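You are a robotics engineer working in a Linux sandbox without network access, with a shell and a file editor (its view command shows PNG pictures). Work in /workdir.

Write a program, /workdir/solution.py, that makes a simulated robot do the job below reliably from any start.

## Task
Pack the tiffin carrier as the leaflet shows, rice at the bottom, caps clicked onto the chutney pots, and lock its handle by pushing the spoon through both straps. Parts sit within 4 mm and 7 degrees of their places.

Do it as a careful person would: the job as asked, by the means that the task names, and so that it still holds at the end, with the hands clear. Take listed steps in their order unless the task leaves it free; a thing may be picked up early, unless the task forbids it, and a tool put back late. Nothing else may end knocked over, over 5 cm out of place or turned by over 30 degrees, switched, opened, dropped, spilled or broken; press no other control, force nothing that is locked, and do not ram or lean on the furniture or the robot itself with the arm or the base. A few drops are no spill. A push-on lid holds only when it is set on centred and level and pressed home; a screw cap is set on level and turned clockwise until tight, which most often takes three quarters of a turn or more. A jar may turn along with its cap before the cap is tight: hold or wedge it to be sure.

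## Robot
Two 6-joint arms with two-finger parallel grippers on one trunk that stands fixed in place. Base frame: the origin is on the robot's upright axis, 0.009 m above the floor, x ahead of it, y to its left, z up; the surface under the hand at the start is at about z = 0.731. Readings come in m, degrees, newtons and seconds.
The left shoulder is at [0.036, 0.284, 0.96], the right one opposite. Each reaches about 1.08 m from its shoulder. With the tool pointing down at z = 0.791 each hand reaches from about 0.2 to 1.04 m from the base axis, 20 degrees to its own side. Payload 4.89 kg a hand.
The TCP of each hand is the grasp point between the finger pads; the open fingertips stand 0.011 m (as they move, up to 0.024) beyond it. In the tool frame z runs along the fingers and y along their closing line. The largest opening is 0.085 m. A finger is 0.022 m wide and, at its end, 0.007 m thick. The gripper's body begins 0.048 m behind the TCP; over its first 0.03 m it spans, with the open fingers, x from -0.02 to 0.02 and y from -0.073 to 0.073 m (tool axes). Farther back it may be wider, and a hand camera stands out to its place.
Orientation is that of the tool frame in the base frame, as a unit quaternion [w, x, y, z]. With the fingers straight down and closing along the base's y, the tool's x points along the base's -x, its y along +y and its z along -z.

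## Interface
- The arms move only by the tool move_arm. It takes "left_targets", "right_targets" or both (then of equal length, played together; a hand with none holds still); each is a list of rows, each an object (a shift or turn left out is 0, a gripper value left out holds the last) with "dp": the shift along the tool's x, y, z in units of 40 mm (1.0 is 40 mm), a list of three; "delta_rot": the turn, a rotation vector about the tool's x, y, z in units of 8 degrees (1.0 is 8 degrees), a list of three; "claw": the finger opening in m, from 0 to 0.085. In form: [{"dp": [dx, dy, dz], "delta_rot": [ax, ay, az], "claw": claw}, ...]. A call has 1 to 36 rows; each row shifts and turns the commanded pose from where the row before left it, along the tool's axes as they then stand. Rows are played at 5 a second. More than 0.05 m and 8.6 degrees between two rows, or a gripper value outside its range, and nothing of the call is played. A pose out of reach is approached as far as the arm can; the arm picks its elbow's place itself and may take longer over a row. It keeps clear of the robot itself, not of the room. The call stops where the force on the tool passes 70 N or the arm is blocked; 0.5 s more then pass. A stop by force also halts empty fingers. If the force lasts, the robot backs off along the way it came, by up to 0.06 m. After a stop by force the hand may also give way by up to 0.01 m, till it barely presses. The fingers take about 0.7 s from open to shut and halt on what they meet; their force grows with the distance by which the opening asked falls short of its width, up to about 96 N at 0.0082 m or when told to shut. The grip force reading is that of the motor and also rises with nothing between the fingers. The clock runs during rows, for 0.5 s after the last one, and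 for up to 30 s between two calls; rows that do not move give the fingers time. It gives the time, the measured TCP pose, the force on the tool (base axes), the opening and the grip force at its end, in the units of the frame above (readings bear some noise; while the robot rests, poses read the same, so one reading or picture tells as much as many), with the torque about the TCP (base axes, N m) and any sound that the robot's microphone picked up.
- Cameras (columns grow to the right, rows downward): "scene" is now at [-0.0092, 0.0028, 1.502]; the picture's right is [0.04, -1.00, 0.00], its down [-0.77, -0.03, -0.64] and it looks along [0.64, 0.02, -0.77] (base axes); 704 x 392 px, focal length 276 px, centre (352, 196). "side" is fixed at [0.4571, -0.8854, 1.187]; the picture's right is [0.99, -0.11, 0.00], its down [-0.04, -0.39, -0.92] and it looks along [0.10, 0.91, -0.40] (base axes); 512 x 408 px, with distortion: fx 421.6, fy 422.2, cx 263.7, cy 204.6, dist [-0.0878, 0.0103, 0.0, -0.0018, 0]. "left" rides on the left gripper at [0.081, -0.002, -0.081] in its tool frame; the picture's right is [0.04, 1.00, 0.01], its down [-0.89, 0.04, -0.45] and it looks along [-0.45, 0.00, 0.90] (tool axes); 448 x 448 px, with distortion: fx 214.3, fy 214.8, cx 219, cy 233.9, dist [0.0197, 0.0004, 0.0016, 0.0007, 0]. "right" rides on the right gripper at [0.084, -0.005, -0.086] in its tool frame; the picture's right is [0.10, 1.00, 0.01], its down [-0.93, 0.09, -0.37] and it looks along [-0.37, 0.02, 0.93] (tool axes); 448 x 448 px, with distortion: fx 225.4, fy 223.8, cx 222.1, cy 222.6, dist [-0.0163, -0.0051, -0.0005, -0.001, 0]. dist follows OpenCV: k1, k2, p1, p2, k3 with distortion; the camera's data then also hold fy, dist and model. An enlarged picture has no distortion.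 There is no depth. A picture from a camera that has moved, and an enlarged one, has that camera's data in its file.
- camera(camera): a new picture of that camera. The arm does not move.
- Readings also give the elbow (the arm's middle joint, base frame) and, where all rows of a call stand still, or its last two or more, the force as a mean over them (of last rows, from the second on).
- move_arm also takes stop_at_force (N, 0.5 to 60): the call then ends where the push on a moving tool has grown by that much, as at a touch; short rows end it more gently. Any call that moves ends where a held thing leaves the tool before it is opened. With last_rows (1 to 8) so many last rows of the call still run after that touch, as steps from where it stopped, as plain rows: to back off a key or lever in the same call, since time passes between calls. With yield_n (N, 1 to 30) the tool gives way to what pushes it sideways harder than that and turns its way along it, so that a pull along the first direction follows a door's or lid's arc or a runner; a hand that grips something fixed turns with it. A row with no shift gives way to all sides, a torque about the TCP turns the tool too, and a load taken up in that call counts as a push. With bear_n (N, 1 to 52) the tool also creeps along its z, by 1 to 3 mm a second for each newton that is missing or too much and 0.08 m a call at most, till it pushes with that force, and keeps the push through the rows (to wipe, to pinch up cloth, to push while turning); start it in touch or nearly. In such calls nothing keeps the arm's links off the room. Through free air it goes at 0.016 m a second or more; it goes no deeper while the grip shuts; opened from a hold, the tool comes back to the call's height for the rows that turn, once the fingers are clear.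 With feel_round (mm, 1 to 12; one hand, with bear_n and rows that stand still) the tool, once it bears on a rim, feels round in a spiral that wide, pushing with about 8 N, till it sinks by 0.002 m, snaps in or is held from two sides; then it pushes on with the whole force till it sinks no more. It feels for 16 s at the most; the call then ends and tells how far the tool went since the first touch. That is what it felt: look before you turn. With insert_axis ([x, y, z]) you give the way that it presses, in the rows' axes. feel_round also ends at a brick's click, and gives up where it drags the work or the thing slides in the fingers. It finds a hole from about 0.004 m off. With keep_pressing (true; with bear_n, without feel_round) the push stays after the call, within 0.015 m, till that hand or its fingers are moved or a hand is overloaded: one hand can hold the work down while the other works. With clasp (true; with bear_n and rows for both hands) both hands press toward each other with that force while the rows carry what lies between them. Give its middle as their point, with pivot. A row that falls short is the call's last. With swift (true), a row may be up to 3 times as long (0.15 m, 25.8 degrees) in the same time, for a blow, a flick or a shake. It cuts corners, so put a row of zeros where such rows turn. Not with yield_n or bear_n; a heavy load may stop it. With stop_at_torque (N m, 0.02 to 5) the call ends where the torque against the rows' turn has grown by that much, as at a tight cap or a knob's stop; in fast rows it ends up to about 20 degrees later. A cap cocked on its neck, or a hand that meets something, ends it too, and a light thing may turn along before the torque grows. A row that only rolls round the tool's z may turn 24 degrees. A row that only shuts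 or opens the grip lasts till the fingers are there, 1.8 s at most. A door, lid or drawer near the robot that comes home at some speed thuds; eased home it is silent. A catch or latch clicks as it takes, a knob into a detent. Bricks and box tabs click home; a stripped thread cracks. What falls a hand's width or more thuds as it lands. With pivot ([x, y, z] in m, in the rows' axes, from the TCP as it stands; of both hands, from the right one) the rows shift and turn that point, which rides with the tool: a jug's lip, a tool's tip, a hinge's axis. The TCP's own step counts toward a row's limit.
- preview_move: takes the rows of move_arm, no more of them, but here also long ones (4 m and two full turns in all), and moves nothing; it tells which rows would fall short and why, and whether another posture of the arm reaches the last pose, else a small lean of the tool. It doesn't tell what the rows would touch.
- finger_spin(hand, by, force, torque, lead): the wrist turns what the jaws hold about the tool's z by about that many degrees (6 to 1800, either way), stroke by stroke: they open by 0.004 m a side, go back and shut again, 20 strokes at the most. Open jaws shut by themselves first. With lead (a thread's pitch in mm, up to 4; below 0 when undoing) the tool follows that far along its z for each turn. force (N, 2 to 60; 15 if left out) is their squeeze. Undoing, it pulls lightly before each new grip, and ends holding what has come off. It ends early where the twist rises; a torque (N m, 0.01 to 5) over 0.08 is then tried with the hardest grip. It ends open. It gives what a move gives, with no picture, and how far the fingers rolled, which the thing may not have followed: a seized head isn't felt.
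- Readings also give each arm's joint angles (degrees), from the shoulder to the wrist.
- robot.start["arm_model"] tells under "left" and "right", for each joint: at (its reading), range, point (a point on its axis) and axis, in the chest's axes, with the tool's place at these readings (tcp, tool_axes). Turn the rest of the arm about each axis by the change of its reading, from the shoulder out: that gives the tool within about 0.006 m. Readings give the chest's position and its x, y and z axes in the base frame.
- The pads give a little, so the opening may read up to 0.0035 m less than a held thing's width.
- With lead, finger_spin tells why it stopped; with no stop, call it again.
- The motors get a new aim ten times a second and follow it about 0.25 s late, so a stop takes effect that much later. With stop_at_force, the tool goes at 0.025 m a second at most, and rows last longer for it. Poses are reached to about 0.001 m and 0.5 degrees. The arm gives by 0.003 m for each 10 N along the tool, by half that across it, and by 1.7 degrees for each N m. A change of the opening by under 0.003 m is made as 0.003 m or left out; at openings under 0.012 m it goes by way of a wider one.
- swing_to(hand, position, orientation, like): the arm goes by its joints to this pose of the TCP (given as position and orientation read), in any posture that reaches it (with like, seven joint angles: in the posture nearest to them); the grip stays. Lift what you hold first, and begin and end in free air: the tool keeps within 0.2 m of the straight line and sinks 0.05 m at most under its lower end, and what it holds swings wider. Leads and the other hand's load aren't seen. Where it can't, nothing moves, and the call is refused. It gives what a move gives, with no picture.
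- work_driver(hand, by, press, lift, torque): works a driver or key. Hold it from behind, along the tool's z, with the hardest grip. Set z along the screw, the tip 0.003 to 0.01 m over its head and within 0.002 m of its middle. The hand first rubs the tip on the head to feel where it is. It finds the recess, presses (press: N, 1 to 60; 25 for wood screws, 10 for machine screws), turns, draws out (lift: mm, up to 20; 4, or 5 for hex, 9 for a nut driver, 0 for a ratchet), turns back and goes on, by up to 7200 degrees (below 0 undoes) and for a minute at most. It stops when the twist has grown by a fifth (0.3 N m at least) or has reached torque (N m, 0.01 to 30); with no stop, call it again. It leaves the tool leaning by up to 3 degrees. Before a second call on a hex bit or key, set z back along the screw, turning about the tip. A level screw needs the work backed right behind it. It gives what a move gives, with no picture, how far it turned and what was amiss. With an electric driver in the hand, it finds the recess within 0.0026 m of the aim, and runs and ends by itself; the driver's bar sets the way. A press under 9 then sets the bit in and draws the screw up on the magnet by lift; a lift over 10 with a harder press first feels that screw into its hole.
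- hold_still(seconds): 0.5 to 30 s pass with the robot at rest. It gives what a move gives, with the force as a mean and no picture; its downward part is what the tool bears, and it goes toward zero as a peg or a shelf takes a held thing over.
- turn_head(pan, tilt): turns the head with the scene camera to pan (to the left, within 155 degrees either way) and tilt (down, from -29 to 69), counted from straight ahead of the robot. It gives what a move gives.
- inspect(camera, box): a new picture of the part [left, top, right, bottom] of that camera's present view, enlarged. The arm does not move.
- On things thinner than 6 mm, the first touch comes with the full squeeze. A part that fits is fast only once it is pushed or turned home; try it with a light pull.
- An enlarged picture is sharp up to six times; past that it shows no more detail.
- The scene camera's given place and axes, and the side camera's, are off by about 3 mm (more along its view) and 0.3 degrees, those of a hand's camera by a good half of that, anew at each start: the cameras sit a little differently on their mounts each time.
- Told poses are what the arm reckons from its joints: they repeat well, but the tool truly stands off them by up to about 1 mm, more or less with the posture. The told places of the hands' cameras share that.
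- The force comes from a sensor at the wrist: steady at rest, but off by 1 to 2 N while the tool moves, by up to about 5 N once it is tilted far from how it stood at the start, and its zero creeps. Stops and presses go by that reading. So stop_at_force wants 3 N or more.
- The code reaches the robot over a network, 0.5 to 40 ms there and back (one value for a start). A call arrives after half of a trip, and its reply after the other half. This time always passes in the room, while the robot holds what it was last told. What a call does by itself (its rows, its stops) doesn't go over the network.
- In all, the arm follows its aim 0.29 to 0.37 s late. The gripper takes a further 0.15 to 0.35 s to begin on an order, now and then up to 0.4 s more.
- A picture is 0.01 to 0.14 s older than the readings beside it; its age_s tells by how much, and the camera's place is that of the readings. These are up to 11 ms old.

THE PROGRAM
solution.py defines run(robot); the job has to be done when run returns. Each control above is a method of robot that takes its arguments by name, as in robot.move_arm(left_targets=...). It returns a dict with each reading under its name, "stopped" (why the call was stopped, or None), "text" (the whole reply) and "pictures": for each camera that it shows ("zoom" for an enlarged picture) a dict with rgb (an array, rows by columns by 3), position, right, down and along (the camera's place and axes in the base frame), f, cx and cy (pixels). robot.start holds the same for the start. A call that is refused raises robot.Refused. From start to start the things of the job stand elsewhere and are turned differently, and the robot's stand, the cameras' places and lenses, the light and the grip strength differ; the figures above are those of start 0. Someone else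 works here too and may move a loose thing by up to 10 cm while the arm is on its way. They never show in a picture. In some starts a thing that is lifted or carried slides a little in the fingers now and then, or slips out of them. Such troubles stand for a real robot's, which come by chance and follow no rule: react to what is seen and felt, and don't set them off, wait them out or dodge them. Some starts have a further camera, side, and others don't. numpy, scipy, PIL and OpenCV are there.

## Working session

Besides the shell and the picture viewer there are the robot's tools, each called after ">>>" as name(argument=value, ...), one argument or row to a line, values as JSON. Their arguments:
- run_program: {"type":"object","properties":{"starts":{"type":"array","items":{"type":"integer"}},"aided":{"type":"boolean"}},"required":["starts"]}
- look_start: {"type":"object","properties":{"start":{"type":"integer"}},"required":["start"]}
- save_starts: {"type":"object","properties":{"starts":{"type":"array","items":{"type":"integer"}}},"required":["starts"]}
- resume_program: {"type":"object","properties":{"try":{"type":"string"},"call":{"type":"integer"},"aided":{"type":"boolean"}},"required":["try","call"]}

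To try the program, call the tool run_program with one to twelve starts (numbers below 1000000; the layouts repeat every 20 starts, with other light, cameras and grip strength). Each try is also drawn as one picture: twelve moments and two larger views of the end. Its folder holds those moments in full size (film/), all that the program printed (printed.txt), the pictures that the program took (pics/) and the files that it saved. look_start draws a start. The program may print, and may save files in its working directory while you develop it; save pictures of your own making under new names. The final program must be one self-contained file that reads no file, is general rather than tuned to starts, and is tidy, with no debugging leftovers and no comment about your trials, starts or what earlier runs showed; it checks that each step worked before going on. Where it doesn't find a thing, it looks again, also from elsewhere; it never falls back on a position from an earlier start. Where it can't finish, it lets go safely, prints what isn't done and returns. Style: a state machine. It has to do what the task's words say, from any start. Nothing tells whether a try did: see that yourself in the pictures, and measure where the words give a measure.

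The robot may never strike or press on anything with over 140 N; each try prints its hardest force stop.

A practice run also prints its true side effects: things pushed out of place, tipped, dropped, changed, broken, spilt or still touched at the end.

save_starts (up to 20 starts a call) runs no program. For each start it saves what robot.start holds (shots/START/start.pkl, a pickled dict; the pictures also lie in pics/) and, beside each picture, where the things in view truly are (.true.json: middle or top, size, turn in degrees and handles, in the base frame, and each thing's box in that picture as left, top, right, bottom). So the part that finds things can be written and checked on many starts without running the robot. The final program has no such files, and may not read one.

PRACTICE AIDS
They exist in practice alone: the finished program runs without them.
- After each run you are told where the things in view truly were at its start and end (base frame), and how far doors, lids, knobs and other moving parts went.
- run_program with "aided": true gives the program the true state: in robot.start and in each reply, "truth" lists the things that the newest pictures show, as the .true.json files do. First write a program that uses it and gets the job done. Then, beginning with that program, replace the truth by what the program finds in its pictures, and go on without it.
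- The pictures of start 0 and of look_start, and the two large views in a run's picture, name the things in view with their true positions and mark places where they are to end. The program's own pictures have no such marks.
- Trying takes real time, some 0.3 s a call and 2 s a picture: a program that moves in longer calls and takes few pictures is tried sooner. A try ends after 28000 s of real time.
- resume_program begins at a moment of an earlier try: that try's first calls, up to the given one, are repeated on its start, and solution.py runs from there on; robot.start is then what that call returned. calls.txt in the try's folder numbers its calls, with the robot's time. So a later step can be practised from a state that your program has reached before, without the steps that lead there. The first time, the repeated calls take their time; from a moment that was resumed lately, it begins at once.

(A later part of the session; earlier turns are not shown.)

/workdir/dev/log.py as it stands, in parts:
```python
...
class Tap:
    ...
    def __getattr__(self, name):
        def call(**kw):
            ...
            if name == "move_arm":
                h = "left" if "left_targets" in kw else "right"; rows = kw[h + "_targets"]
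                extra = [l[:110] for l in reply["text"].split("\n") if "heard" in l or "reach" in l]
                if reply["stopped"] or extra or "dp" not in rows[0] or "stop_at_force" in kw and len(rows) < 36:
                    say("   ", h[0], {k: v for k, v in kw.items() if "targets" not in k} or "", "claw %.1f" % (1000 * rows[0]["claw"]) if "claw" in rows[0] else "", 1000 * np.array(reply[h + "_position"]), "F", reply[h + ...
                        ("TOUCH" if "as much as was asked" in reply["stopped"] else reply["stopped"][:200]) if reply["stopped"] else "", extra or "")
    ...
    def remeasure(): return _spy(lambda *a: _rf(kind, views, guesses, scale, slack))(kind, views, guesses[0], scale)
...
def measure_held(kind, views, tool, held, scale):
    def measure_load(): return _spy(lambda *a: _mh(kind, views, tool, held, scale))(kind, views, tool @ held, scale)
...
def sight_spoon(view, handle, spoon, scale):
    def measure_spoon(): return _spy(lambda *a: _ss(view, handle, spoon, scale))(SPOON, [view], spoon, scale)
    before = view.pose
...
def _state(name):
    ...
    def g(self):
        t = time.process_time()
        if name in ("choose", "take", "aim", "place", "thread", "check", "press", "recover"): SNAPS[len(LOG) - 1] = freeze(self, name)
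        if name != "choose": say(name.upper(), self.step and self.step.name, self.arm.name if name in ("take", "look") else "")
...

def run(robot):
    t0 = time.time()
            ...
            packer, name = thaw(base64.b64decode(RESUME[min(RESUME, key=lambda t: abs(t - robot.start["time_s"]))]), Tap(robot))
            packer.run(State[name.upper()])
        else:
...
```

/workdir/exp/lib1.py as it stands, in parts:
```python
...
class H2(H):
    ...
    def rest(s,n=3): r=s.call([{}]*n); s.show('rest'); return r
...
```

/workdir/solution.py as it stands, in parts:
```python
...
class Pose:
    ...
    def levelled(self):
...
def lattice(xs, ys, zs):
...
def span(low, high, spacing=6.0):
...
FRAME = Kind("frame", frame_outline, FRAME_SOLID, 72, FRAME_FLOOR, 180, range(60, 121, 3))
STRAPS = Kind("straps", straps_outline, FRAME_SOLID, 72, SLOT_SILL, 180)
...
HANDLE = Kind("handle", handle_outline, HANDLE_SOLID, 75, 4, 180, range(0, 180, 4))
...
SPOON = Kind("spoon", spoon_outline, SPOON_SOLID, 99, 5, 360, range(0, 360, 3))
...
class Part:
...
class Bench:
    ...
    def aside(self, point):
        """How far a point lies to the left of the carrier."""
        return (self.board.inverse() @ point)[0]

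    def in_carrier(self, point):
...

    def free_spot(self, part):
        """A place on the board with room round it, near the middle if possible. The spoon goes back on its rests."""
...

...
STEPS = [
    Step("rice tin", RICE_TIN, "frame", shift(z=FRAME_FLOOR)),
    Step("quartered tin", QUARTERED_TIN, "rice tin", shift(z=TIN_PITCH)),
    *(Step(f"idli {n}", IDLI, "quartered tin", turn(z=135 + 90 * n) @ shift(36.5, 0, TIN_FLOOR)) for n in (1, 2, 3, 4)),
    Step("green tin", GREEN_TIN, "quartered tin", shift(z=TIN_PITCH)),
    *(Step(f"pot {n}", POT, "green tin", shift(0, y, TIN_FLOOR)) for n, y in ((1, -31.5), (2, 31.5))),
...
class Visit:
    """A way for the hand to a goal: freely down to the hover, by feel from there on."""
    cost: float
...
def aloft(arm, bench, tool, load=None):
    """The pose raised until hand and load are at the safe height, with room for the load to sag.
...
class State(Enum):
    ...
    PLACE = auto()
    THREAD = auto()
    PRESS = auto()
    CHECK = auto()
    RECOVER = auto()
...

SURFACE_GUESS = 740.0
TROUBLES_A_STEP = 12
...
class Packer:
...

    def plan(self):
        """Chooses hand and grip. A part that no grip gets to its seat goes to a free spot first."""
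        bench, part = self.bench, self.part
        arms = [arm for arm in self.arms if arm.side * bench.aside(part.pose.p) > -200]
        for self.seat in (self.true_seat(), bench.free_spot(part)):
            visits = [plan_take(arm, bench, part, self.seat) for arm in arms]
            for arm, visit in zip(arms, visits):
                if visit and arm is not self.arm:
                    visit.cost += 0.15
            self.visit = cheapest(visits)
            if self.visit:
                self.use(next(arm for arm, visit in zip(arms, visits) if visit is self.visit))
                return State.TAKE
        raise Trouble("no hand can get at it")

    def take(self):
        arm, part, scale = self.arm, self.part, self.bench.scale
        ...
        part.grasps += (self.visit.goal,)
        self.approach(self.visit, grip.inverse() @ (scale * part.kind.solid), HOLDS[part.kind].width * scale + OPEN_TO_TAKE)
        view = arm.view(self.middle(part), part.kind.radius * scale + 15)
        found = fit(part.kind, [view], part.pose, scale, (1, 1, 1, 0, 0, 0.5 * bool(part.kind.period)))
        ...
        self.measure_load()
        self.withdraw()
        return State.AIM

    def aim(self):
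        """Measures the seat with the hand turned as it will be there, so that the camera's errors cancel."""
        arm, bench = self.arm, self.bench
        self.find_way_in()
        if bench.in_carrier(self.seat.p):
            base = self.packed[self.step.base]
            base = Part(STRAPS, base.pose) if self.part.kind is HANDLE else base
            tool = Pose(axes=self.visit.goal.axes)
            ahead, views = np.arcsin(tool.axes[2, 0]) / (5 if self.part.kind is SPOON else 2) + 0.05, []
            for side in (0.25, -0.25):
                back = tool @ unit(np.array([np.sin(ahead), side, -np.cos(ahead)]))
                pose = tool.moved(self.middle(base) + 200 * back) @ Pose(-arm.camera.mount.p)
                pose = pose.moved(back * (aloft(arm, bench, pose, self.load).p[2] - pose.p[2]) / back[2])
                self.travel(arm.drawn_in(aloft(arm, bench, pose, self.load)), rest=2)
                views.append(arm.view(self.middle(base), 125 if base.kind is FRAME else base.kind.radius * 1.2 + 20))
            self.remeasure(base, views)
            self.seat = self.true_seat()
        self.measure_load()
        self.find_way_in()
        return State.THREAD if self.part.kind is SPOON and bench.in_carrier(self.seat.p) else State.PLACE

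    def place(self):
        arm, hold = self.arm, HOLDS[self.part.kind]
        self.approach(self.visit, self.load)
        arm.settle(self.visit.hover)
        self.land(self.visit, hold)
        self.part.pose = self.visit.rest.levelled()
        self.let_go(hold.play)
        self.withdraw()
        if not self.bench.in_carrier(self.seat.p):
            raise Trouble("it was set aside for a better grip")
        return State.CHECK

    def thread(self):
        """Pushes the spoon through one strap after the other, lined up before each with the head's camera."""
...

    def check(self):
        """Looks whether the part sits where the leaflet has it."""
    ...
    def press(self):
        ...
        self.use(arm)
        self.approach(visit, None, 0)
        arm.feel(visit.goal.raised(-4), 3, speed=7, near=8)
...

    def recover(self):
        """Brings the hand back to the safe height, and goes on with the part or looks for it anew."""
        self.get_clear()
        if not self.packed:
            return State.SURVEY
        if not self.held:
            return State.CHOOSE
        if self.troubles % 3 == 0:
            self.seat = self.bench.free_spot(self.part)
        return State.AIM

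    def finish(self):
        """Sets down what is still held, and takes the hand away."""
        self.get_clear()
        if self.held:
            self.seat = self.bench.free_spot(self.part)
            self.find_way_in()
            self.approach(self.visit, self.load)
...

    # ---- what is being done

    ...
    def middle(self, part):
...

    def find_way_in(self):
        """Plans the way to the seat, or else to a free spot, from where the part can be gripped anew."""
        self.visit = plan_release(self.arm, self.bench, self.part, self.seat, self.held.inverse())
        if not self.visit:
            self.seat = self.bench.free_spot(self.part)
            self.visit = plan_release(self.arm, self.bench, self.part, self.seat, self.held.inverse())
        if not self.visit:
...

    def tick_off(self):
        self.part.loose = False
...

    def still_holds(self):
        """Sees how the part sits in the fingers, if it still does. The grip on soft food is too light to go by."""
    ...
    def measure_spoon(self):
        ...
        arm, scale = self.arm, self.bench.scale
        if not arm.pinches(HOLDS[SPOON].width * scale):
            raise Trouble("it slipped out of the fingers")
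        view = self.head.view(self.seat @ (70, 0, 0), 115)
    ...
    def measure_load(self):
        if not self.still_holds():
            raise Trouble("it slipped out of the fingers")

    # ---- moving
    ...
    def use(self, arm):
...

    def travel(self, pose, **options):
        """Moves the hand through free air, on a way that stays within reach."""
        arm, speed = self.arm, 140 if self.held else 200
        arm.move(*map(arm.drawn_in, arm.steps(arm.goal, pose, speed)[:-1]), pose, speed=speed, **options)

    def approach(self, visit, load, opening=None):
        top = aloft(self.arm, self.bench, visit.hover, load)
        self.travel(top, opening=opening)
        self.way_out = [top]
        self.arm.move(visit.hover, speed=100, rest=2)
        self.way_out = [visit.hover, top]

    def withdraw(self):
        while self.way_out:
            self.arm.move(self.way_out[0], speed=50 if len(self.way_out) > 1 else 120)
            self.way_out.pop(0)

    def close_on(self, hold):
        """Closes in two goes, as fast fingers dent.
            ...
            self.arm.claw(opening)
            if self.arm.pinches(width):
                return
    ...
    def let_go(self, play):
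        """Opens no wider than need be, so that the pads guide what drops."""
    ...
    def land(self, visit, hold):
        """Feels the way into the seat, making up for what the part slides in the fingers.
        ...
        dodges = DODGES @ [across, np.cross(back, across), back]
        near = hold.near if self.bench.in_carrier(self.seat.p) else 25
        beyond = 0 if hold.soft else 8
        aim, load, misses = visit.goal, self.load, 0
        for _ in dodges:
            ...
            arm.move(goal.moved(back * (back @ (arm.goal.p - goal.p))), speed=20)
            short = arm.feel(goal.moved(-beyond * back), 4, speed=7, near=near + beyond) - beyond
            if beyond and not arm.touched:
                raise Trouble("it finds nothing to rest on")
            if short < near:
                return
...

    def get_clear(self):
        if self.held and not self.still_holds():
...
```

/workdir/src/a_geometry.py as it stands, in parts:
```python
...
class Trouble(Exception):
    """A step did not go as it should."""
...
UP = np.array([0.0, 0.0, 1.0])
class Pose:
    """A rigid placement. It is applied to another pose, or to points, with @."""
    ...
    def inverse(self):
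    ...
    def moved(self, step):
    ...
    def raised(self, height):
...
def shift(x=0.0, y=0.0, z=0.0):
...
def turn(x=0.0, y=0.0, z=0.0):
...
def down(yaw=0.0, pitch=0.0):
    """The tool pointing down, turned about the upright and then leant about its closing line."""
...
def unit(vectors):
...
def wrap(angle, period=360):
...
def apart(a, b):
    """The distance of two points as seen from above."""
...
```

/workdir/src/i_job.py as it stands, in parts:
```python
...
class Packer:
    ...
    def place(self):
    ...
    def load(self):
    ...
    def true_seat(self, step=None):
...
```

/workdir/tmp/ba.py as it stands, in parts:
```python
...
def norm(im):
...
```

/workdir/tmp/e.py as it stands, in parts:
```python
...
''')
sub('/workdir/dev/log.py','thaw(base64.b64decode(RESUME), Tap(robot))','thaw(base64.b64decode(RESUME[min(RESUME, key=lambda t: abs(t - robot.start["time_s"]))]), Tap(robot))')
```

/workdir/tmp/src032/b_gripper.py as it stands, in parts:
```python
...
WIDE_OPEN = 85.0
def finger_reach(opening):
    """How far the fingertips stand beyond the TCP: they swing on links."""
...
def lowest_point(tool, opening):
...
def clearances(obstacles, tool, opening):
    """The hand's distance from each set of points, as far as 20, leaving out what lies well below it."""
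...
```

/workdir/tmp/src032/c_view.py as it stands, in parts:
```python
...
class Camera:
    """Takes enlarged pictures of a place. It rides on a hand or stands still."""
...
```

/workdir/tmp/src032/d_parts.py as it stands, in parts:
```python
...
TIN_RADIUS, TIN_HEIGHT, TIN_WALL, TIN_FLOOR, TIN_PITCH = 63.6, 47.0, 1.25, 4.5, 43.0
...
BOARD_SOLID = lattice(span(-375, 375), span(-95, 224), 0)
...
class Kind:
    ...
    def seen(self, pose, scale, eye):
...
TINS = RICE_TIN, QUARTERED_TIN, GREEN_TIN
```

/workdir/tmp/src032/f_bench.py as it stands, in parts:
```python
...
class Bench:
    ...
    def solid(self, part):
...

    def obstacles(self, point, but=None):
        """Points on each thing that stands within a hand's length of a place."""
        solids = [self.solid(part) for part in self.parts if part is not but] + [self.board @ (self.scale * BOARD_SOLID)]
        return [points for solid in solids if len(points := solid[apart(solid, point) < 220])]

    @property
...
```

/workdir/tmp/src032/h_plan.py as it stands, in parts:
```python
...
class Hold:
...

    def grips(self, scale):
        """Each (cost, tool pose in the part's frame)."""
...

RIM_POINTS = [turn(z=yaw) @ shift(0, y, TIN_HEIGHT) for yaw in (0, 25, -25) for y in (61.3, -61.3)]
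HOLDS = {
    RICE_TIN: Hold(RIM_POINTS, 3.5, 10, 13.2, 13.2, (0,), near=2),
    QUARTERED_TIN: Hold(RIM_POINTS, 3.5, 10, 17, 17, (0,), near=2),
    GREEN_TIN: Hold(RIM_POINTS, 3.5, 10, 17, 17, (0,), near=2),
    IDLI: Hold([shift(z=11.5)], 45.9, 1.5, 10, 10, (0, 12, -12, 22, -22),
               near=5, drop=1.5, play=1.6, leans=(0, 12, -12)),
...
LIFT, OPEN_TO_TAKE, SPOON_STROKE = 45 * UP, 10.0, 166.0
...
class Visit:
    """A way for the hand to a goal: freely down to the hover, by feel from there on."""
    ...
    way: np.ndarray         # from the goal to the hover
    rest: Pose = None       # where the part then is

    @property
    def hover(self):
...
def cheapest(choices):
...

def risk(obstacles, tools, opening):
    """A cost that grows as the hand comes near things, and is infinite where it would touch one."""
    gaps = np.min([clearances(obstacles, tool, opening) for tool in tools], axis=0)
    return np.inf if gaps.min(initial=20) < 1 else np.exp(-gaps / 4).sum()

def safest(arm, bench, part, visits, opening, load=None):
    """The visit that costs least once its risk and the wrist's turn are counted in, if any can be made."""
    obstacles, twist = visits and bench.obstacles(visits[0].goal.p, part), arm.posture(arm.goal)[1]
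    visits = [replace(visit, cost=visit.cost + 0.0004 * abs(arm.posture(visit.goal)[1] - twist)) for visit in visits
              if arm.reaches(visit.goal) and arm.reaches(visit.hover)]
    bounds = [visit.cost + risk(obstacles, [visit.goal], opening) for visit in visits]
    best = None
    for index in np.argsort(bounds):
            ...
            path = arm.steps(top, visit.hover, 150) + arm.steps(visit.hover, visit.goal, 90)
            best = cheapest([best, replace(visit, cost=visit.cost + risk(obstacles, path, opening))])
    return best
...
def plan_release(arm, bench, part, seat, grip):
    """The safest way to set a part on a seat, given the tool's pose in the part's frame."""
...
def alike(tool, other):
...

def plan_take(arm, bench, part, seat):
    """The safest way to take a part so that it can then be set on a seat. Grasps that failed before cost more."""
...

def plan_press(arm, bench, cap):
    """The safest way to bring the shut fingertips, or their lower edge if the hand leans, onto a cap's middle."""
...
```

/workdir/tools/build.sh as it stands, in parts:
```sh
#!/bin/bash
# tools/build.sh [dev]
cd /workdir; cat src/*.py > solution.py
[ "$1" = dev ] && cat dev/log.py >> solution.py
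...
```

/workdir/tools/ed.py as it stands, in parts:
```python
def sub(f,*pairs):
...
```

View /workdir/tmp/a.png

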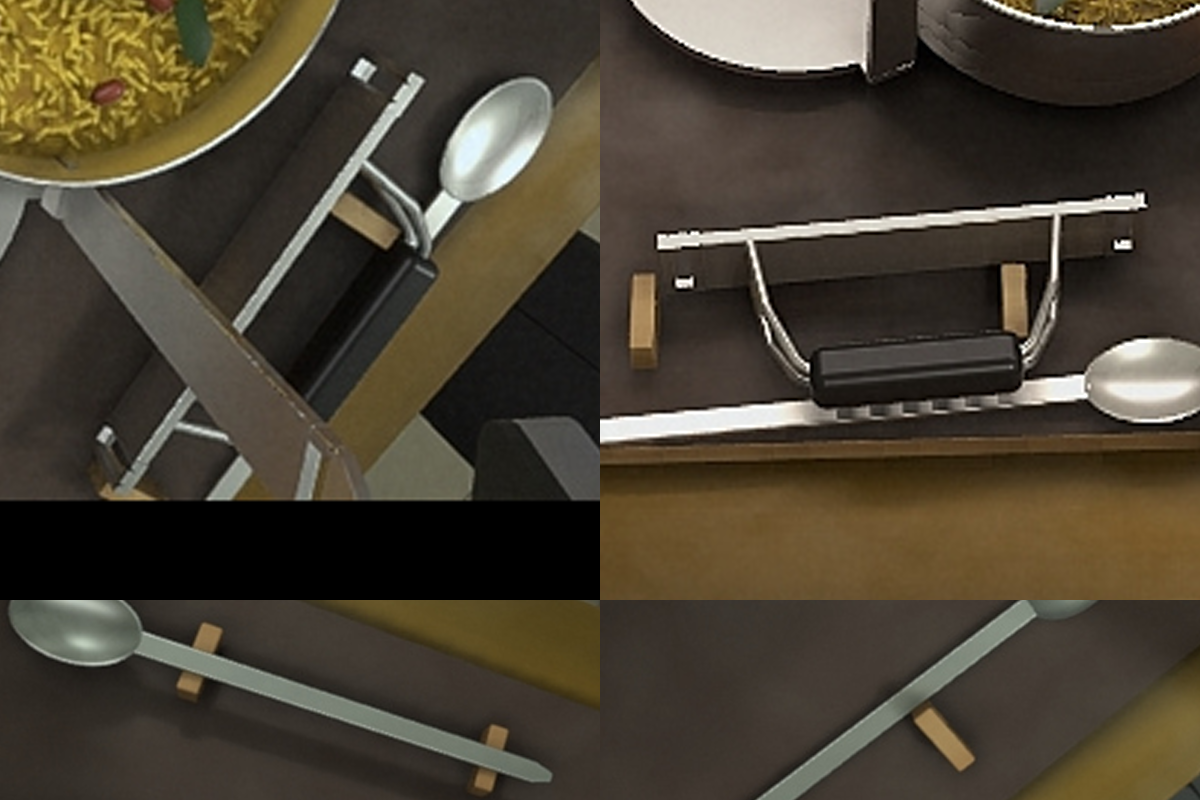

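```bash
cd /workdir && cat > src/g_arm.py <<'E'


# -------------------------------------------------------------------------------------------------------- arms

class Arm:
    """One arm with its gripper and camera. While the other arm helps it to carry, both move as one."""

    ROW_SHIFT, ROW_TURN, ROWS_A_SECOND, ROWS_A_CALL = 40.0, 8.0, 5, 36
    ROOM_LEFT, ROOM_RIGHT = 535.0, 720.0    # how far the bench runs on beside the carrier
    BERTH = 170.0                           # how far camera and wrist stay from the other, parked hand
    ABREAST = 80.0                          # how far the left wrist stays left of the right one when both carry

    def __init__(self, robot, name):
        self.robot, self.name = robot, name
        self.side = 1 if name == "left" else -1
        self.reading = robot.start
        self.goal = self.pose
        self.row_axes = self.pose.axes
        self.camera = Camera(robot, name, self.pose)

        model = robot.start["arm_model"][name]
        joints, axes = 1000 * np.array(model["point"]), np.array(model["axis"])
        self.shoulder = joints[0] + 1000 * np.array(robot.start["chest position"])
        self.span = sum(np.linalg.norm(np.cross(joints[b] - joints[a], axes[1])) for a, b in ((1, 3), (3, 4)))
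        self.wrist_aside = (joints[5] - joints[0]) @ axes[1]
        self.wrist_link = abs((joints[6] - joints[5]) @ axes[5])
        self.wrist = -UP * abs((1000 * np.array(model["tcp"]) - joints[5]) @ axes[6])
        self.parking = down().moved(self.shoulder + (440, self.wrist_aside, 220))
        self.neighbour = self.parking.p * (1, -1, 1)
        self.board = turn(z=90)
        self.helpers = {}       # the arm that helps, with its tool's pose in this tool's frame
        self.clicked = False

    # ---- readings

    @property
    def pose(self):
        w, x, y, z = self.reading[self.name + "_orientation"]
        axes = Rotation.from_quat([x, y, z, w]).as_matrix()
        return Pose(1000 * np.array(self.reading[self.name + "_position"]), axes)

    @property
    def opening(self):
        return min(1000 * self.reading[self.name + "_gripper_width"], WIDE_OPEN)

    @property
    def squeeze(self):
        return self.reading[self.name + "_grip_force"]

    @property
    def touched(self):
        return "force" in str(self.reading["stopped"])

    @property
    def mishap(self):
        if "left the tool" in str(self.reading["stopped"]):
            return Trouble("it slipped")
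        return Trouble(f"the {self.name} arm did not get where it was sent")

    # ---- reach

    @property
    def team(self):
        return {self: Pose(), **self.helpers}

    def hands(self, tool):
        """Each arm that goes along to a tool pose, with the pose of its own tool."""
        return {arm: tool @ offset for arm, offset in self.team.items()}

    def helped_by(self, helpers):
        """A stand-in for this arm, to plan with."""
        arm = copy(self)
        arm.helpers = helpers
        return arm

    def posture(self, tool):
        """The arm's heading at a tool pose, the tool's turn against that, and where the forearm ends."""
        wrist = tool @ self.wrist - self.shoulder
        heading = np.arctan2(wrist[1], wrist[0]) - np.arcsin(np.clip(self.wrist_aside / np.hypot(*wrist[:2]), -1, 1))
        across = np.array([-np.sin(heading), np.cos(heading), 0])
        joint = wrist - self.wrist_link * unit(np.cross(tool.axes[:, 2], across)) - self.wrist_aside * across
        return np.degrees(heading), wrap((tool @ turn(y=180)).yaw - np.degrees(heading)), joint

    def yaw(self, tool):
        """The tool's turn about the upright, counted the way round that the wrist turns."""
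        return sum(self.posture(tool)[:2])

    def in_range(self, tool):
        """Whether a pose lies within the joints' ranges and keeps the arm off the walls."""
        _, twist, joint = self.posture(tool)
        return (abs(twist) < 155 and np.hypot(*joint[:2]) > 130 and np.linalg.norm(joint) < self.span - 12
                and -self.ROOM_RIGHT < (self.board.inverse() @ (self.shoulder + joint))[0] < self.ROOM_LEFT)

    def reaches(self, tool):
        """Whether a pose is in range and keeps the arms off each other."""
        hands = self.hands(tool).items()
        if self.helpers:
            clear = sum(arm.side * (pose @ arm.wrist)[1] for arm, pose in hands) > self.ABREAST
        else:
            gaps = tool @ [self.camera.mount.p, self.wrist] - self.neighbour
            clear = np.hypot(apart(gaps, 0), np.minimum(gaps[:, 2], 0)).min() > self.BERTH
        return clear and all(arm.in_range(pose) for arm, pose in hands)

    def turns_as_one(self, start, end):
        """Whether the wrists of both hands can turn the same way round from one pose to another."""
        return np.ptp([arm.yaw(end @ offset) - arm.yaw(start @ offset) for arm, offset in self.team.items()]) < 180

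    def drawn_in(self, pose):
        """The pose, moved level towards the parking place until it is within reach."""
        inward = unit(sum(arm.parking.p - pose.p for arm in self.team) * (1, 1, 0))
        return next(filter(self.reaches, (pose.moved(way * inward) for way in range(0, 200, 10))), pose)

    # ---- moves

    def steps(self, start, end, speed):
        """Poses along a straight line, one a row, turning the way round that the wrist allows."""
        yaws = self.yaw(start), self.yaw(end)
        leans = [(down(yaw).inverse() @ pose).rotation for pose, yaw in zip((start, end), yaws)]
        swing = abs(yaws[1] - yaws[0]) + np.linalg.norm(leans[1] - leans[0])
        count = int(max(np.linalg.norm(end.p - start.p) * self.ROWS_A_SECOND / speed,
                        swing * len(self.team) / self.ROW_TURN)) + 1
        line = np.linspace(np.r_[start.p, leans[0], yaws[0]], np.r_[end.p, leans[1], yaws[1]], count + 1)
        return [(down(at[6]) @ turn(*at[3:6])).moved(at[:3]) for at in line[1:]]

    def row_to(self, pose, opening):
        """The row that takes the goal to a pose. The robot rounds each row, so the next makes up for that."""
        step = np.round((pose.p - self.goal.p) @ self.row_axes, 1)
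        twist = np.round((self.goal.inverse() @ pose).rotation, 2)
        self.goal = self.goal.moved(self.row_axes @ step) @ turn(*twist)
        self.row_axes = self.row_axes @ turn(*twist).axes
        row = {"dp": (step / self.ROW_SHIFT).tolist(), "delta_rot": (twist / self.ROW_TURN).tolist()}
        return row if opening is None else {**row, "claw": float(np.clip(opening, 0, WIDE_OPEN)) / 1000}

    def play(self, *rows, **options):
        """Plays a list of rows, or one for each hand, and tells whether they ran to their end."""
        targets = {arm.name + "_targets": own for arm, own in zip(self.team, cycle(rows))}
        reading = self.robot.move_arm(**targets, **options)
        for arm in self.team:
            arm.reading = reading
        self.clicked |= "snap" in reading["text"].partition("heard:")[2]
        return not reading["stopped"] and "out of reach" not in reading["text"]

    def catch_up(self):
        """Lets the next rows count from where the hands truly are."""
        for arm in self.team:
            arm.goal = Pose(arm.pose.p, arm.goal.axes)

    def try_move(self, *poses, speed=200.0, opening=None, rest=1, **options):
        """Moves through the poses and tells whether the hand got there."""
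        path = [self.goal]
        for pose in poses:
            path += self.steps(path[-1], pose, speed)
        path += path[-1:] * rest
        for first in range(1, len(path), self.ROWS_A_CALL):
            rows = [[arm.row_to(pose @ offset, opening) for pose in path[first:first + self.ROWS_A_CALL]]
                    for arm, offset in self.team.items()]
            if not self.play(*rows, **options):
                for arm, own in zip(self.team, rows):
                    if np.abs([row["delta_rot"] for row in own]).sum() * self.ROW_TURN > 0.2 or not self.touched:
                        arm.goal, arm.row_axes = arm.pose, arm.pose.axes
                self.catch_up()
                return False
        return True

    def move(self, *poses, **options):
        """Moves through the poses into free air, and makes sure by the reading that the hand is there."""
        for way in (poses, poses[-1:], poses[-1:]):
            if not self.try_move(*way, **options):
                break
            if all(np.linalg.norm(arm.pose.p - arm.goal.p) < 4 for arm in self.team):
                return
            self.catch_up()
        raise self.mishap

    def travel(self, pose, speed=200.0, **options):
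        """Moves through free air on a way that stays within reach."""
        self.move(*map(self.drawn_in, self.steps(self.goal, pose, speed)[:-1]), pose, speed=speed, **options)

    def settle(self, pose):
        """Goes to a pose close by, making up for what the arm stands off its goal."""
        for arm in self.team:
            arm.goal = arm.pose
        self.move(pose, speed=60, rest=2)

    def feel(self, pose, force, speed=20.0, near=0.0):
        """Moves until the hand meets something that doesn't give; returns how far short of the pose it is."""
        short = np.inf
        while not self.try_move(pose, speed=speed, stop_at_force=force):
            before, short = short, np.linalg.norm(pose.p - self.pose.p)
            if not self.touched:
                raise self.mishap
            if short < near or short > before - 0.7:
                return short
        return 0.0

    def standing_off(self, tool, helping):
        """A helping hand's pose, moved away from this hand's."""
        return helping.moved(70 * unit((helping @ self.wrist - tool @ self.wrist) * (1, 1, 0)))

    def join(self, helper, offset, tool):
        """Brings both hands from their parking places to a pose, first the one whose side of the bench it is."""
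        stations = {self: tool, helper: helper.drawn_in(self.standing_off(tool, tool @ offset))}
        for arm in sorted(stations, key=lambda arm: apart(arm.parking.p, tool.p)):
            arm.travel(stations[arm])
        helper.move(tool @ offset, speed=80)
        self.helpers = {helper: offset}

    def part_ways(self):
        while self.helpers:
            helper, _ = self.helpers.popitem()
            helper.move(helper.drawn_in(self.standing_off(self.goal, helper.goal)), speed=80)
            helper.travel(helper.parking)

    # ---- fingers and camera

    def claw(self, opening):
        self.play([{"claw": float(np.clip(opening, 0, WIDE_OPEN)) / 1000}, {}, {}])

    def pinches(self):
        """Whether the fingers press on something. A light touch takes several readings to tell."""
        forces = [] if self.reading["stopped"] else [self.squeeze]
        while len(forces) < 3 and sum(forces) < 1.05:
            self.play([{}])
            forces.append(self.squeeze)
        return sum(forces) > 1.05 and any(arm.opening > 1.5 for arm in self.team)

    def view(self, point, radius):
        return self.camera.view(point, radius, self.pose, self.opening)

    def viewpoint(self, point, direction, distance, yaw):
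        """The pose whose camera sees a point, clear of the fingers, from a direction."""
        direction = unit(np.array(direction, float))
        lean = turn(*np.degrees(np.arccos(direction[2])) * unit(np.cross(UP, direction)))
        return (lean @ down(yaw, 8)).moved(point + distance * direction) @ Pose(-self.camera.mount.p)
E
grep -n "\.force\b" src/*.py
```

```text
(no output)
```

```bash
cd /workdir && python - <<'E'
import sys; sys.path.insert(0,'tools')
from ed import *
block('h_','    def grips(self, scale):','RIM_POINTS =','''    def depth(self, pitch, scale):
        """The bite that a lean leaves."""
        lean = np.radians(abs(pitch))
        return min(self.bite * scale, (self.below * scale - 11 * np.sin(lean)) / np.cos(lean))

    def grip(self, point, pitch, scale):
        return point @ down(0, pitch) @ shift(z=self.depth(pitch, scale) - finger_reach(self.width * scale))

    def grips(self, scale):
        """Each (cost, tool pose in the part's frame)."""
        for rise, (rank, point), pitch in product(self.rises, enumerate(self.points), self.pitches):
            shallow = rise + self.bite * scale - self.depth(pitch, scale)
            cost = 0.15 * shallow + 0.04 * (rank // 2) + 0.004 * abs(pitch - self.pitches[0])
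            yield cost, self.grip(Pose(scale * point.p, point.axes).raised(rise), pitch, scale)

    def opposite_grips(self, grip, scale):
        """Where a second hand, leaning out of the way, can take a tin's rim; in the first hand's frame."""
        point = turn(z=180) @ grip @ down()
        point = point.raised(TIN_HEIGHT * scale - point.p[2])
        return [grip.inverse() @ self.grip(point @ turn(z=yaw), pitch, scale)
                for yaw, pitch in product((0, 180), (36, -36))]


''')
sub('h_','''    rest: Pose = None       # where the part then is
''','''    rest: Pose = None       # where the part then is
    helpers: dict = None    # the arm that goes along
''','''def risk(obstacles, tools, opening):
    """A cost that grows as the hand comes near things, and is infinite where it would touch one."""
    gaps = np.min([clearances(obstacles, tool, opening) for tool in tools], axis=0)
''','''def risk(arm, obstacles, path, opening):
    """A cost that grows as a hand comes near things, and is infinite where it would touch one."""
    gaps = np.min([clearances(obstacles, tool, opening) for pose in path for tool in arm.hands(pose).values()], axis=0)
''','''    obstacles, twist = visits and bench.obstacles(visits[0].goal.p, part), arm.posture(arm.goal)[1]
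    visits = [replace(visit, cost=visit.cost + 0.0004 * abs(arm.posture(visit.goal)[1] - twist)) for visit in visits
              if arm.reaches(visit.goal) and arm.reaches(visit.hover)]
    bounds = [visit.cost + risk(obstacles, [visit.goal], opening) for visit in visits]
''','''    twist = arm.posture(arm.goal)[1]
    visits = [replace(visit, cost=visit.cost + 0.0004 * abs(arm.posture(visit.goal)[1] - twist), helpers=arm.helpers)
              for visit in visits if arm.reaches(visit.goal) and arm.reaches(visit.hover)]
    obstacles = visits and bench.obstacles(visits[0].goal.p, 350 if arm.helpers else 220, part)
    bounds = [visit.cost + risk(arm, obstacles, [visit.goal], opening) for visit in visits]
''','risk(obstacles, path, opening))])','risk(arm, obstacles, path, opening))])')
block('h_','def plan_take(','def plan_press','''def plan_take(arm, bench, part, seat, helper=None):
    """The safest way to take a part so that it can then be set on a seat. Grasps that failed before cost more."""
    kind, hold, scale = part.kind, HOLDS[part.kind], bench.scale
    best, floor, width = None, min(bench.table, bench.solid(part)[:, 2].min()), hold.width * scale
    for cost, grip in hold.grips(scale):
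        goals = [part.pose @ turn(z=yaw) @ grip for yaw in range(0, 360, kind.period or 15)]
        visits = [Visit(cost + 0.2 * sum(alike(goal, tried) for tried in part.grasps), goal, LIFT)
                  for goal in goals if lowest_point(goal, width) > floor + 1]
        teams = [arm.helped_by({helper: offset}) for offset in hold.opposite_grips(grip, scale)] if helper else [arm]
        for team in teams if not best or cost < best.cost else ():
            take = safest(team, bench, part, visits, width + OPEN_TO_TAKE, grip.inverse() @ (scale * kind.solid))
            release = take and take is cheapest([best, take]) and plan_release(team, bench, part, seat, grip)
            if release and team.turns_as_one(take.goal, release.goal):
                best = cheapest([best, replace(take, cost=take.cost + release.cost)])
    return best


''')
sub('f_','''    def obstacles(self, point, but=None):
        """Points on each thing that stands within a hand's length of a place."""
        solids = [self.solid(part) for part in self.parts if part is not but] + [self.board @ (self.scale * BOARD_SOLID)]
        return [points for solid in solids if len(points := solid[apart(solid, point) < 220])]
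''','''    def obstacles(self, point, radius, but):
        """Points on each thing that stands near a place."""
        solids = [self.solid(part) for part in self.parts if part is not but]
        solids.append(self.board @ (self.scale * BOARD_SOLID))
        return [points for solid in solids if len(points := solid[apart(solid, point) < radius])]
''')
E
cat >> tools/d.py <<'E'
def upgrade(P):
    for a in P.arms:
        if not hasattr(a,'helpers'): a.helpers={}; a.wrist=-UP*a.hand_length
    return P
_snap=snap
def snap(*a,**k): return upgrade(_snap(*a,**k))
def desc(g_): return "%s yaw %.0f pitch %.0f roll %.0f" % (g_.p.round(),(g_ @ turn(y=180)).yaw, np.degrees(np.arcsin(g_.axes[2, 0])), np.degrees(np.arcsin(g_.axes[2, 1])))
E
cat > tmp/p4.py <<'E'
import sys,time; sys.path.insert(0,'/workdir/tools')
from d import *
for r in sorted(glob.glob('/workdir/runs/028_start2*')):
    L=pickle.load(open(r+'/log.pkl','rb')); seen=set()
    for c in snap('',None,L):
        P=snap('',c,L)
        if not P.part or P.part.kind not in TINS or not P.part.loose or P.part.kind in seen: continue
        seen.add(P.part.kind); t=time.time(); b=P.bench
        vs=[plan_take(a,b,P.part,P.true_seat(),o) for a,o in (P.arms,P.arms[::-1])]
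        v=cheapest(vs); s=''
        if v:
            a=P.arms[vs[1] is v].helped_by(v.helpers); rel=plan_release(a,b,P.part,P.true_seat(),P.part.pose.inverse()@v.goal)
            s=' | '.join('%s tw %.0f>%.0f p%.0f'%(h.name[0],h.posture(v.goal@o)[1],h.posture(rel.goal@o)[1],np.degrees(np.arcsin((v.goal@o).axes[2,0]))) for h,o in a.team.items())+' lead at %s'%(rel.goal.p-b.board.p)[:2].round()
        print(r[-2:],P.step.name[:5],P.part.pose.p[:2].round(),'%.0f'%wrap(P.part.pose.yaw,180),['%.2f'%x.cost if x else None for x in vs],s,'%.1fs'%(time.time()-t))
E
python tmp/p4.py
```

```text
Traceback (most recent call last):
  File "/workdir/tmp/p4.py", line 5, in <module>
    for c in snap('',None,L):
             ~~~~^^^^^^^^^^^
  File "/workdir/tools/d.py", line 82, in snap
    def snap(*a,**k): return upgrade(_snap(*a,**k))
                             ~~~~~~~^^^^^^^^^^^^^^^
  File "/workdir/tools/d.py", line 78, in upgrade
    for a in P.arms:
             ^^^^^^
AttributeError: 'list' object has no attribute 'arms'
```

```bash
cd /workdir && sed -i 's/    for a in P.arms:/    for a in getattr(P,"arms",()):/' tools/d.py && python tmp/p4.py
```

```text
20 rice  [543. 198.] 90 ['0.44', '0.41'] r tw 18>38 p-0 | l tw -117>-102 p-36 lead at [-56.  23.] 0.9s
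20 quart [ 547. -186.] 28 ['0.39', '0.40'] l tw 41>-91 p-0 | r tw -1>-132 p36 lead at [ 56. -23.] 0.4s
20 green [720. 208.] -52 [None, '0.30'] r tw -87>-114 p-0 | l tw 121>101 p36 lead at [-60.  -3.] 0.3s
21 rice  [649. 209.] -71 ['0.55', '0.35'] r tw 43>37 p-0 | l tw -102>-100 p-36 lead at [-59.  24.] 0.6s
21 quart [456. 221.] 12 ['0.39', '0.33'] r tw -31>67 p-0 | l tw 9>106 p36 lead at [65.  3.] 0.4s
21 green [ 484. -179.] -58 ['0.29', '0.30'] l tw -18>-66 p-0 | r tw 129>75 p-36 lead at [64.  2.] 0.6s
22 rice  [495. 153.] 82 ['0.41', '0.40'] r tw 67>88 p-0 | l tw -72>-46 p-36 lead at [57. 22.] 0.8s
22 quart [ 475. -232.] 64 ['0.29', '0.36'] l tw -40>-37 p-0 | r tw 101>100 p-36 lead at [-57. -23.] 0.7s
22 green [668. 160.] -36 ['0.55', '0.27'] r tw 111>60 p-0 | l tw -37>-80 p-36 lead at [-59.   5.] 0.3s
23 rice  [480. 202.] 29 ['0.37', '0.43'] l tw 7>-87 p-0 | r tw -31>-131 p36 lead at [ 59. -21.] 0.3s
23 quart [640. 243.] 71 ['0.42', '0.51'] l tw -103>-64 p-0 | r tw 33>79 p-36 lead at [63.  7.] 0.5s
23 green [ 511. -197.] 35 ['0.27', '0.27'] r tw 30>70 p-0 | l tw -114>-72 p-36 lead at [64.  7.] 0.5s
24 rice  [570. 215.] 40 ['0.31', '0.33'] l tw -110>-45 p-0 | r tw 33>97 p-36 lead at [-60. -20.] 0.4s
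24 quart [ 522. -195.] -19 ['0.34', '0.30'] r tw 2>86 p-0 | l tw -142>-54 p-36 lead at [60. 20.] 0.2s
24 green [747. 207.] -19 [None, '0.27'] r tw -24>87 p-0 | l tw 6>127 p36 lead at [60. 21.] 0.2s
25 rice  [ 479. -230.] 14 ['0.34', '0.33'] r tw 38>87 p-0 | l tw -107>-49 p-36 lead at [59. 21.] 0.5s
25 quart [689. 156.] 20 [None, '0.46'] r tw -9>65 p-0 | l tw 22>102 p36 lead at [63. -6.] 0.2s
25 green [520. 187.] -29 ['0.23', '0.26'] l tw -24>-69 p-0 | r tw -59>-106 p36 lead at [62. -5.] 0.4s
26 rice  [ 552. -160.] 86 ['0.29', '0.39'] l tw -25>-41 p-0 | r tw 111>100 p-36 lead at [-58. -26.] 0.8s
26 quart [733. 248.] 20 ['0.75', None] l tw 19>112 p-0 | r tw -15>77 p-36 lead at [-63.   0.] 0.3s
26 green [558. 243.] -35 ['0.24', '0.27'] l tw -36>-71 p-0 | r tw 112>74 p-36 lead at [62. -3.] 0.5s
27 rice  [669. 177.] 48 [None, '0.94'] r tw 17>72 p-0 | l tw -136>-72 p-36 lead at [65.  3.] 0.5s
27 quart [ 538. -248.] -88 ['0.31', '0.32'] l tw -39>-60 p-0 | r tw 103>83 p-36 lead at [-64.  -3.] 0.7s
27 green [500. 172.] -85 ['0.24', '0.25'] l tw 107>116 p-0 | r tw -120>-99 p36 lead at [67.  4.] 0.8s
28 rice  [ 457. -111.] -69 ['0.38', '0.40'] l tw -55>-93 p-0 | r tw 81>38 p-36 lead at [ 58. -22.] 0.7s
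28 quart [419. 287.] -82 ['0.31', '0.34'] l tw -104>-93 p-0 | r tw 19>38 p-36 lead at [ 59. -21.] 0.7s
28 green [620. 332.] -51 ['0.40', '0.28'] r tw 84>62 p-0 | l tw -73>-80 p-36 lead at [-60.  -9.] 0.4s
29 rice  [668. 201.] 58 ['0.47', None] l tw -117>-71 p-0 | r tw -150>-102 p36 lead at [-65.   6.] 0.5s
29 quart [ 609. -234.] -17 ['0.34', None] l tw 20>108 p-0 | r tw -22>77 p-36 lead at [-65.   7.] 0.2s
29 green [830. 160.] 8 ['0.40', None] l tw -13>81 p-0 | r tw -51>52 p-36 lead at [-56.  33.] 0.1s
```

```bash
cd /workdir && python - <<'E'
import sys; sys.path.insert(0,'tools')
from ed import *
sub('h_','''    """A way for the hand to a goal: freely down to the hover, by feel from there on."""''','''    """A way for the hand to a goal: freely from the top down to the hover, by feel from there on."""''',
'''    helpers: dict = None ''','''    top: Pose = None
    helpers: dict = None ''','''risk(arm, obstacles, path, opening))])''','''risk(arm, obstacles, path, opening), top=top)])''')
block('g_','    def join(self','    def part_ways','''    def join(self, helper, offset, tool, opening):
        """Brings both hands from their parking places to a pose, first the one on whose side of the bench it is."""
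        self.travel(self.parking)
        stations = {self: tool, helper: helper.drawn_in(self.standing_off(tool, tool @ offset))}
        for arm in sorted(stations, key=lambda arm: apart(arm.parking.p, tool.p)):
            arm.travel(stations[arm], opening=opening)
        helper.move(tool @ offset, speed=80)
        self.helpers = {helper: offset}

''')
sub('g_','''        while self.helpers:
            helper, _ = self.helpers.popitem()
''','''        helpers, self.helpers = self.helpers, {}
        for helper in helpers:
''','''    def view(self, point''','''    def spans(self, width):
        return all(abs(arm.opening - width) < min(4.5, 0.7 * width) for arm in self.team)

    def view(self, point''')
block('f_','    def free_spot(',None,'''    def free_spots(self, part):
        """Some places on the board with room round them, the best first. The spoon goes back on its rests."""
        if part.kind is SPOON:
            return [part.home or part.pose]
        spots = self.board @ (self.scale * lattice(span(-300, 300, 15), span(-20, 150, 15), 0))
        others = np.vstack([self.solid(other)[::3] for other in self.parts if other is not part])
        room = np.array([apart(others, spot).min() for spot in spots]) - part.kind.radius * self.scale
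        merits = np.minimum(room, 50) + 0.1 * apart(spots, self.board.p) - 0.12 * np.abs(self.aside(spots))
        chosen = []
        for index in np.argsort(-merits):
            if room[index] >= min(room.max(), 5) and all(apart(spots[index], spot) > 70 for spot in chosen):
                chosen.append(spots[index])
        return [Pose(spot, self.board.axes) for spot in chosen[:4]]
''')
sub('f_','return (self.board.inverse() @ point)[0]','return (self.board.inverse() @ point)[..., 0]')
sub('i_','''    THREAD = auto()
''','''    THREAD = auto()
    SET_ASIDE = auto()
''','''SURFACE_GUESS = 740.0''','''class Grip(Enum):
    GOOD = auto()
    POOR = "it has shifted in the fingers"
    LOST = "it slipped out of the fingers"


SURFACE_GUESS = 740.0''',
'''        self.approach(self.visit, grip.inverse() @ (scale * part.kind.solid), HOLDS[part.kind].width * scale + OPEN_TO_TAKE)
''','''        opening = HOLDS[part.kind].width * scale + OPEN_TO_TAKE
        for helper, offset in self.visit.helpers.items():
            arm.join(helper, offset, self.visit.top, opening)
        self.approach(self.visit, opening)
''','''        self.withdraw()
        return State.AIM

''','''        self.withdraw()
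        return State.AIM if self.bench.in_carrier(self.seat.p) else State.SET_ASIDE

''','''        self.approach(self.visit, self.load)
        neck,''','''        self.approach(self.visit)
        neck,''','self.approach(visit, None, 0)','self.approach(visit, 0)','''        arm.goal = Pose(arm.pose.p, arm.goal.axes)
''','''        arm.catch_up()
''','if not arm.pinches(HOLDS[SPOON].width * scale):\n            raise Trouble("it slipped out of the fingers")','if not arm.pinches():\n            raise Trouble(Grip.LOST.value)',
'if self.arm.pinches(width):','if self.arm.pinches() and self.arm.spans(width):',
'''        near = hold.near if self.bench.in_carrier(self.seat.p) else 25
        beyond = 0 if hold.soft else 8
''','',
'''            short = arm.feel(goal.moved(-beyond * back), 4, speed=7, near=near + beyond) - beyond
            if beyond and not arm.touched:''','''            short = arm.feel(goal.moved(-hold.beyond * back), 4, speed=7, near=hold.near + hold.beyond) - hold.beyond
            if hold.beyond and not arm.touched:''','if short < near:','if short < hold.near:')
sub('h_','''    def depth(self''','''    @property
    def beyond(self):
        """How far past the seat the hand feels for it."""
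        return 0 if self.soft else 8

    def depth(self''')
block('i_','    def plan(self)','    def take(self','''    def plan(self):
        """Chooses hand and grip, or both hands for a tin. What no grip gets to its seat goes to a free spot first."""
        bench, part = self.bench, self.part
        pairs = [self.arms, self.arms[::-1]] if part.kind in TINS else []
        singles = [(arm, None) for arm in self.arms if arm.side * bench.aside(part.pose.p) > -200]
        for self.seat, teams in product([self.true_seat()] + bench.free_spots(part), (pairs, singles)):
            visits = {arm: visit for arm, helper in teams if (visit := plan_take(arm, bench, part, self.seat, helper))}
            if visits:
                self.use(min(visits, key=lambda arm: visits[arm].cost + 0.15 * (arm is not self.arm)))
                self.visit = visits[self.arm]
                return State.TAKE
        raise Trouble("no hand can get at it")

''')
block('i_','    def aim(self)','    def thread(self','''    def aim(self):
        """Measures the seat with the hand turned as it will be there, so that the camera's errors cancel."""
        arm, bench = self.arm, self.bench
        if not self.find_way_in():
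            return State.SET_ASIDE
        base = self.packed[self.step.base]
        base = Part(STRAPS, base.pose) if self.part.kind is HANDLE else base
        tool = Pose(axes=self.visit.goal.axes)
        ahead, views = np.arcsin(tool.axes[2, 0]) / (5 if self.part.kind is SPOON else 2) + 0.05, []
        for side in (0.25, -0.25):
            back = tool @ unit(np.array([np.sin(ahead), side, -np.cos(ahead)]))
            pose = tool.moved(self.middle(base) + 200 * back) @ Pose(-arm.camera.mount.p)
            pose = pose.moved(back * (aloft(arm, bench, pose, self.load).p[2] - pose.p[2]) / back[2])
            self.travel(arm.drawn_in(aloft(arm, bench, pose, self.load)), rest=2)
            views.append(arm.view(self.middle(base), 125 if base.kind is FRAME else base.kind.radius * 1.2 + 20))
        self.measure_load()
        self.remeasure(base, views)
        if not self.find_way_in():
            return State.SET_ASIDE
        return State.THREAD if self.part.kind is SPOON else State.PLACE

    def place(self):
        arm, hold = self.arm, HOLDS[self.part.kind]
        self.approach(self.visit)
        arm.settle(self.visit.hover)
        self.land(self.visit, hold)
        self.part.pose = self.visit.rest.levelled()
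        self.let_go(hold.play)
        self.withdraw()
        return State.CHECK

''')
sub('i_','''    def check(self):''','''    def set_aside(self):
        self.put_down()
        raise Trouble("it was set aside for a better grip")

    def check(self):''')
block('i_','    def recover(self)','    # ---- what is being','''    def recover(self):
        """Brings the hand back to the safe height, and goes on with the part or looks for it anew."""
        grip = self.get_clear()
        if not self.packed:
            return State.SURVEY
        if not self.held:
            return State.CHOOSE
        return State.AIM if grip is Grip.GOOD and self.troubles % 3 else State.SET_ASIDE

    def finish(self):
        """Sets down what is still held, and takes the hand away."""
        self.get_clear()
        if self.held:
            self.put_down()
        self.travel(self.arm.parking)

''')
block('i_','    def find_way_in(','    def tick_off','''    def find_way_in(self):
        self.seat = self.true_seat()
        self.visit = plan_release(self.arm, self.bench, self.part, self.seat, self.held.inverse())
        return self.visit

''')
block('i_','    def still_holds(','    def measure_spoon','''    def judge_grip(self):
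        """Sees how the part sits in the fingers, if it still does. The grip on soft food is too light to go by."""
        arm, kind, scale = self.arm, self.part.kind, self.bench.scale
        view = arm.view(arm.pose @ self.held @ (UP * kind.level * scale), 1.3 * kind.radius * scale + 5)
        found = measure_held(kind, [view], arm.pose, self.held, scale)
        if found.quality > 0.58:
            self.held = arm.pose.inverse() @ found.pose
        if not (found.quality > 0.45 and HOLDS[kind].soft or arm.pinches()):
            return Grip.LOST
        return Grip.GOOD if found.quality > 0.35 and arm.spans(HOLDS[kind].width * scale) else Grip.POOR

''')
sub('i_','''        if not self.still_holds():
            raise Trouble("it slipped out of the fingers")
''','''        if (grip := self.judge_grip()) is not Grip.GOOD:
            raise Trouble(grip.value)
''')
block('i_','    def travel(self','    def close_on','''    def travel(self, pose, **options):
        self.arm.travel(pose, 140 if self.held else 200, **options)

    def approach(self, visit, opening=None):
        self.travel(visit.top, opening=opening)
        self.way_out = [visit.top]
        self.arm.move(visit.hover, speed=100, rest=2)
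        self.way_out = [visit.hover, visit.top]

    def withdraw(self):
        while self.way_out:
            self.arm.move(self.way_out[0], speed=50 if len(self.way_out) > 1 else 120)
            self.way_out.pop(0)
        if not self.held:
            self.arm.part_ways()

''')
block('i_','    def get_clear(self','def run(robot)','''    def put_down(self):
        """Sets the part on a free spot, feeling all the way down, as it may hang lower than it should."""
        arm, bench, part = self.arm, self.bench, self.part
        visits = (plan_release(arm, bench, part, spot, self.held.inverse()) for spot in bench.free_spots(part))
        visit = next(filter(None, visits), None)
        if not visit:
            raise Trouble("there is no room to set it down")
        self.travel(visit.top)
        self.way_out = [visit.top]
        if not arm.feel(visit.goal.raised(20), 4, speed=25):
            arm.feel(visit.goal.raised(-HOLDS[part.kind].beyond), 4, speed=7, near=12)
        part.pose = visit.rest.levelled()
        self.let_go(HOLDS[part.kind].play)
        self.withdraw()

    def get_clear(self):
        """Withdraws the hand, and tells how it holds the part, if it held it."""
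        grip = self.held and self.judge_grip()
        if grip is Grip.LOST:
            fallen = (self.arm.pose @ self.held).levelled()
            level = self.true_seat() if self.bench.in_carrier(fallen.p) else self.bench.board
            self.part.pose = fallen.raised(level.p[2] - fallen.p[2])
            self.part.slips += 1
            self.let_go(HOLDS[self.part.kind].play)
        self.withdraw()
        return grip


''')
sub('/workdir/dev/log.py','''                h = "left" if "left_targets" in kw else "right"; rows = kw[h + "_targets"]
                extra = [l[:110] for l in reply["text"].split("\\n") if "heard" in l or "reach" in l]
                if reply''','''              for h in [h for h in ("left", "right") if h + "_targets" in kw]:
                rows = kw[h + "_targets"]
                extra = [l[:110] for l in reply["text"].split("\\n") if "heard" in l or "reach" in l]
                if len([k for k in kw if "targets" in k]) == 2 or reply''','"thread", "check"','"thread", "set_aside", "check"','''            packer.run(State''','''            for a in packer.arms:
                if not hasattr(a, 'helpers'): a.helpers = {}; a.wrist = -UP * a.hand_length
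            packer.run(State''')
E
tools/build.sh dev; cat >> solution.py <<'E'
STEPS[:] = [s for s in STEPS if s.kind in TINS]
E
python -c "import solution"
```

```text
1985 solution.py
```

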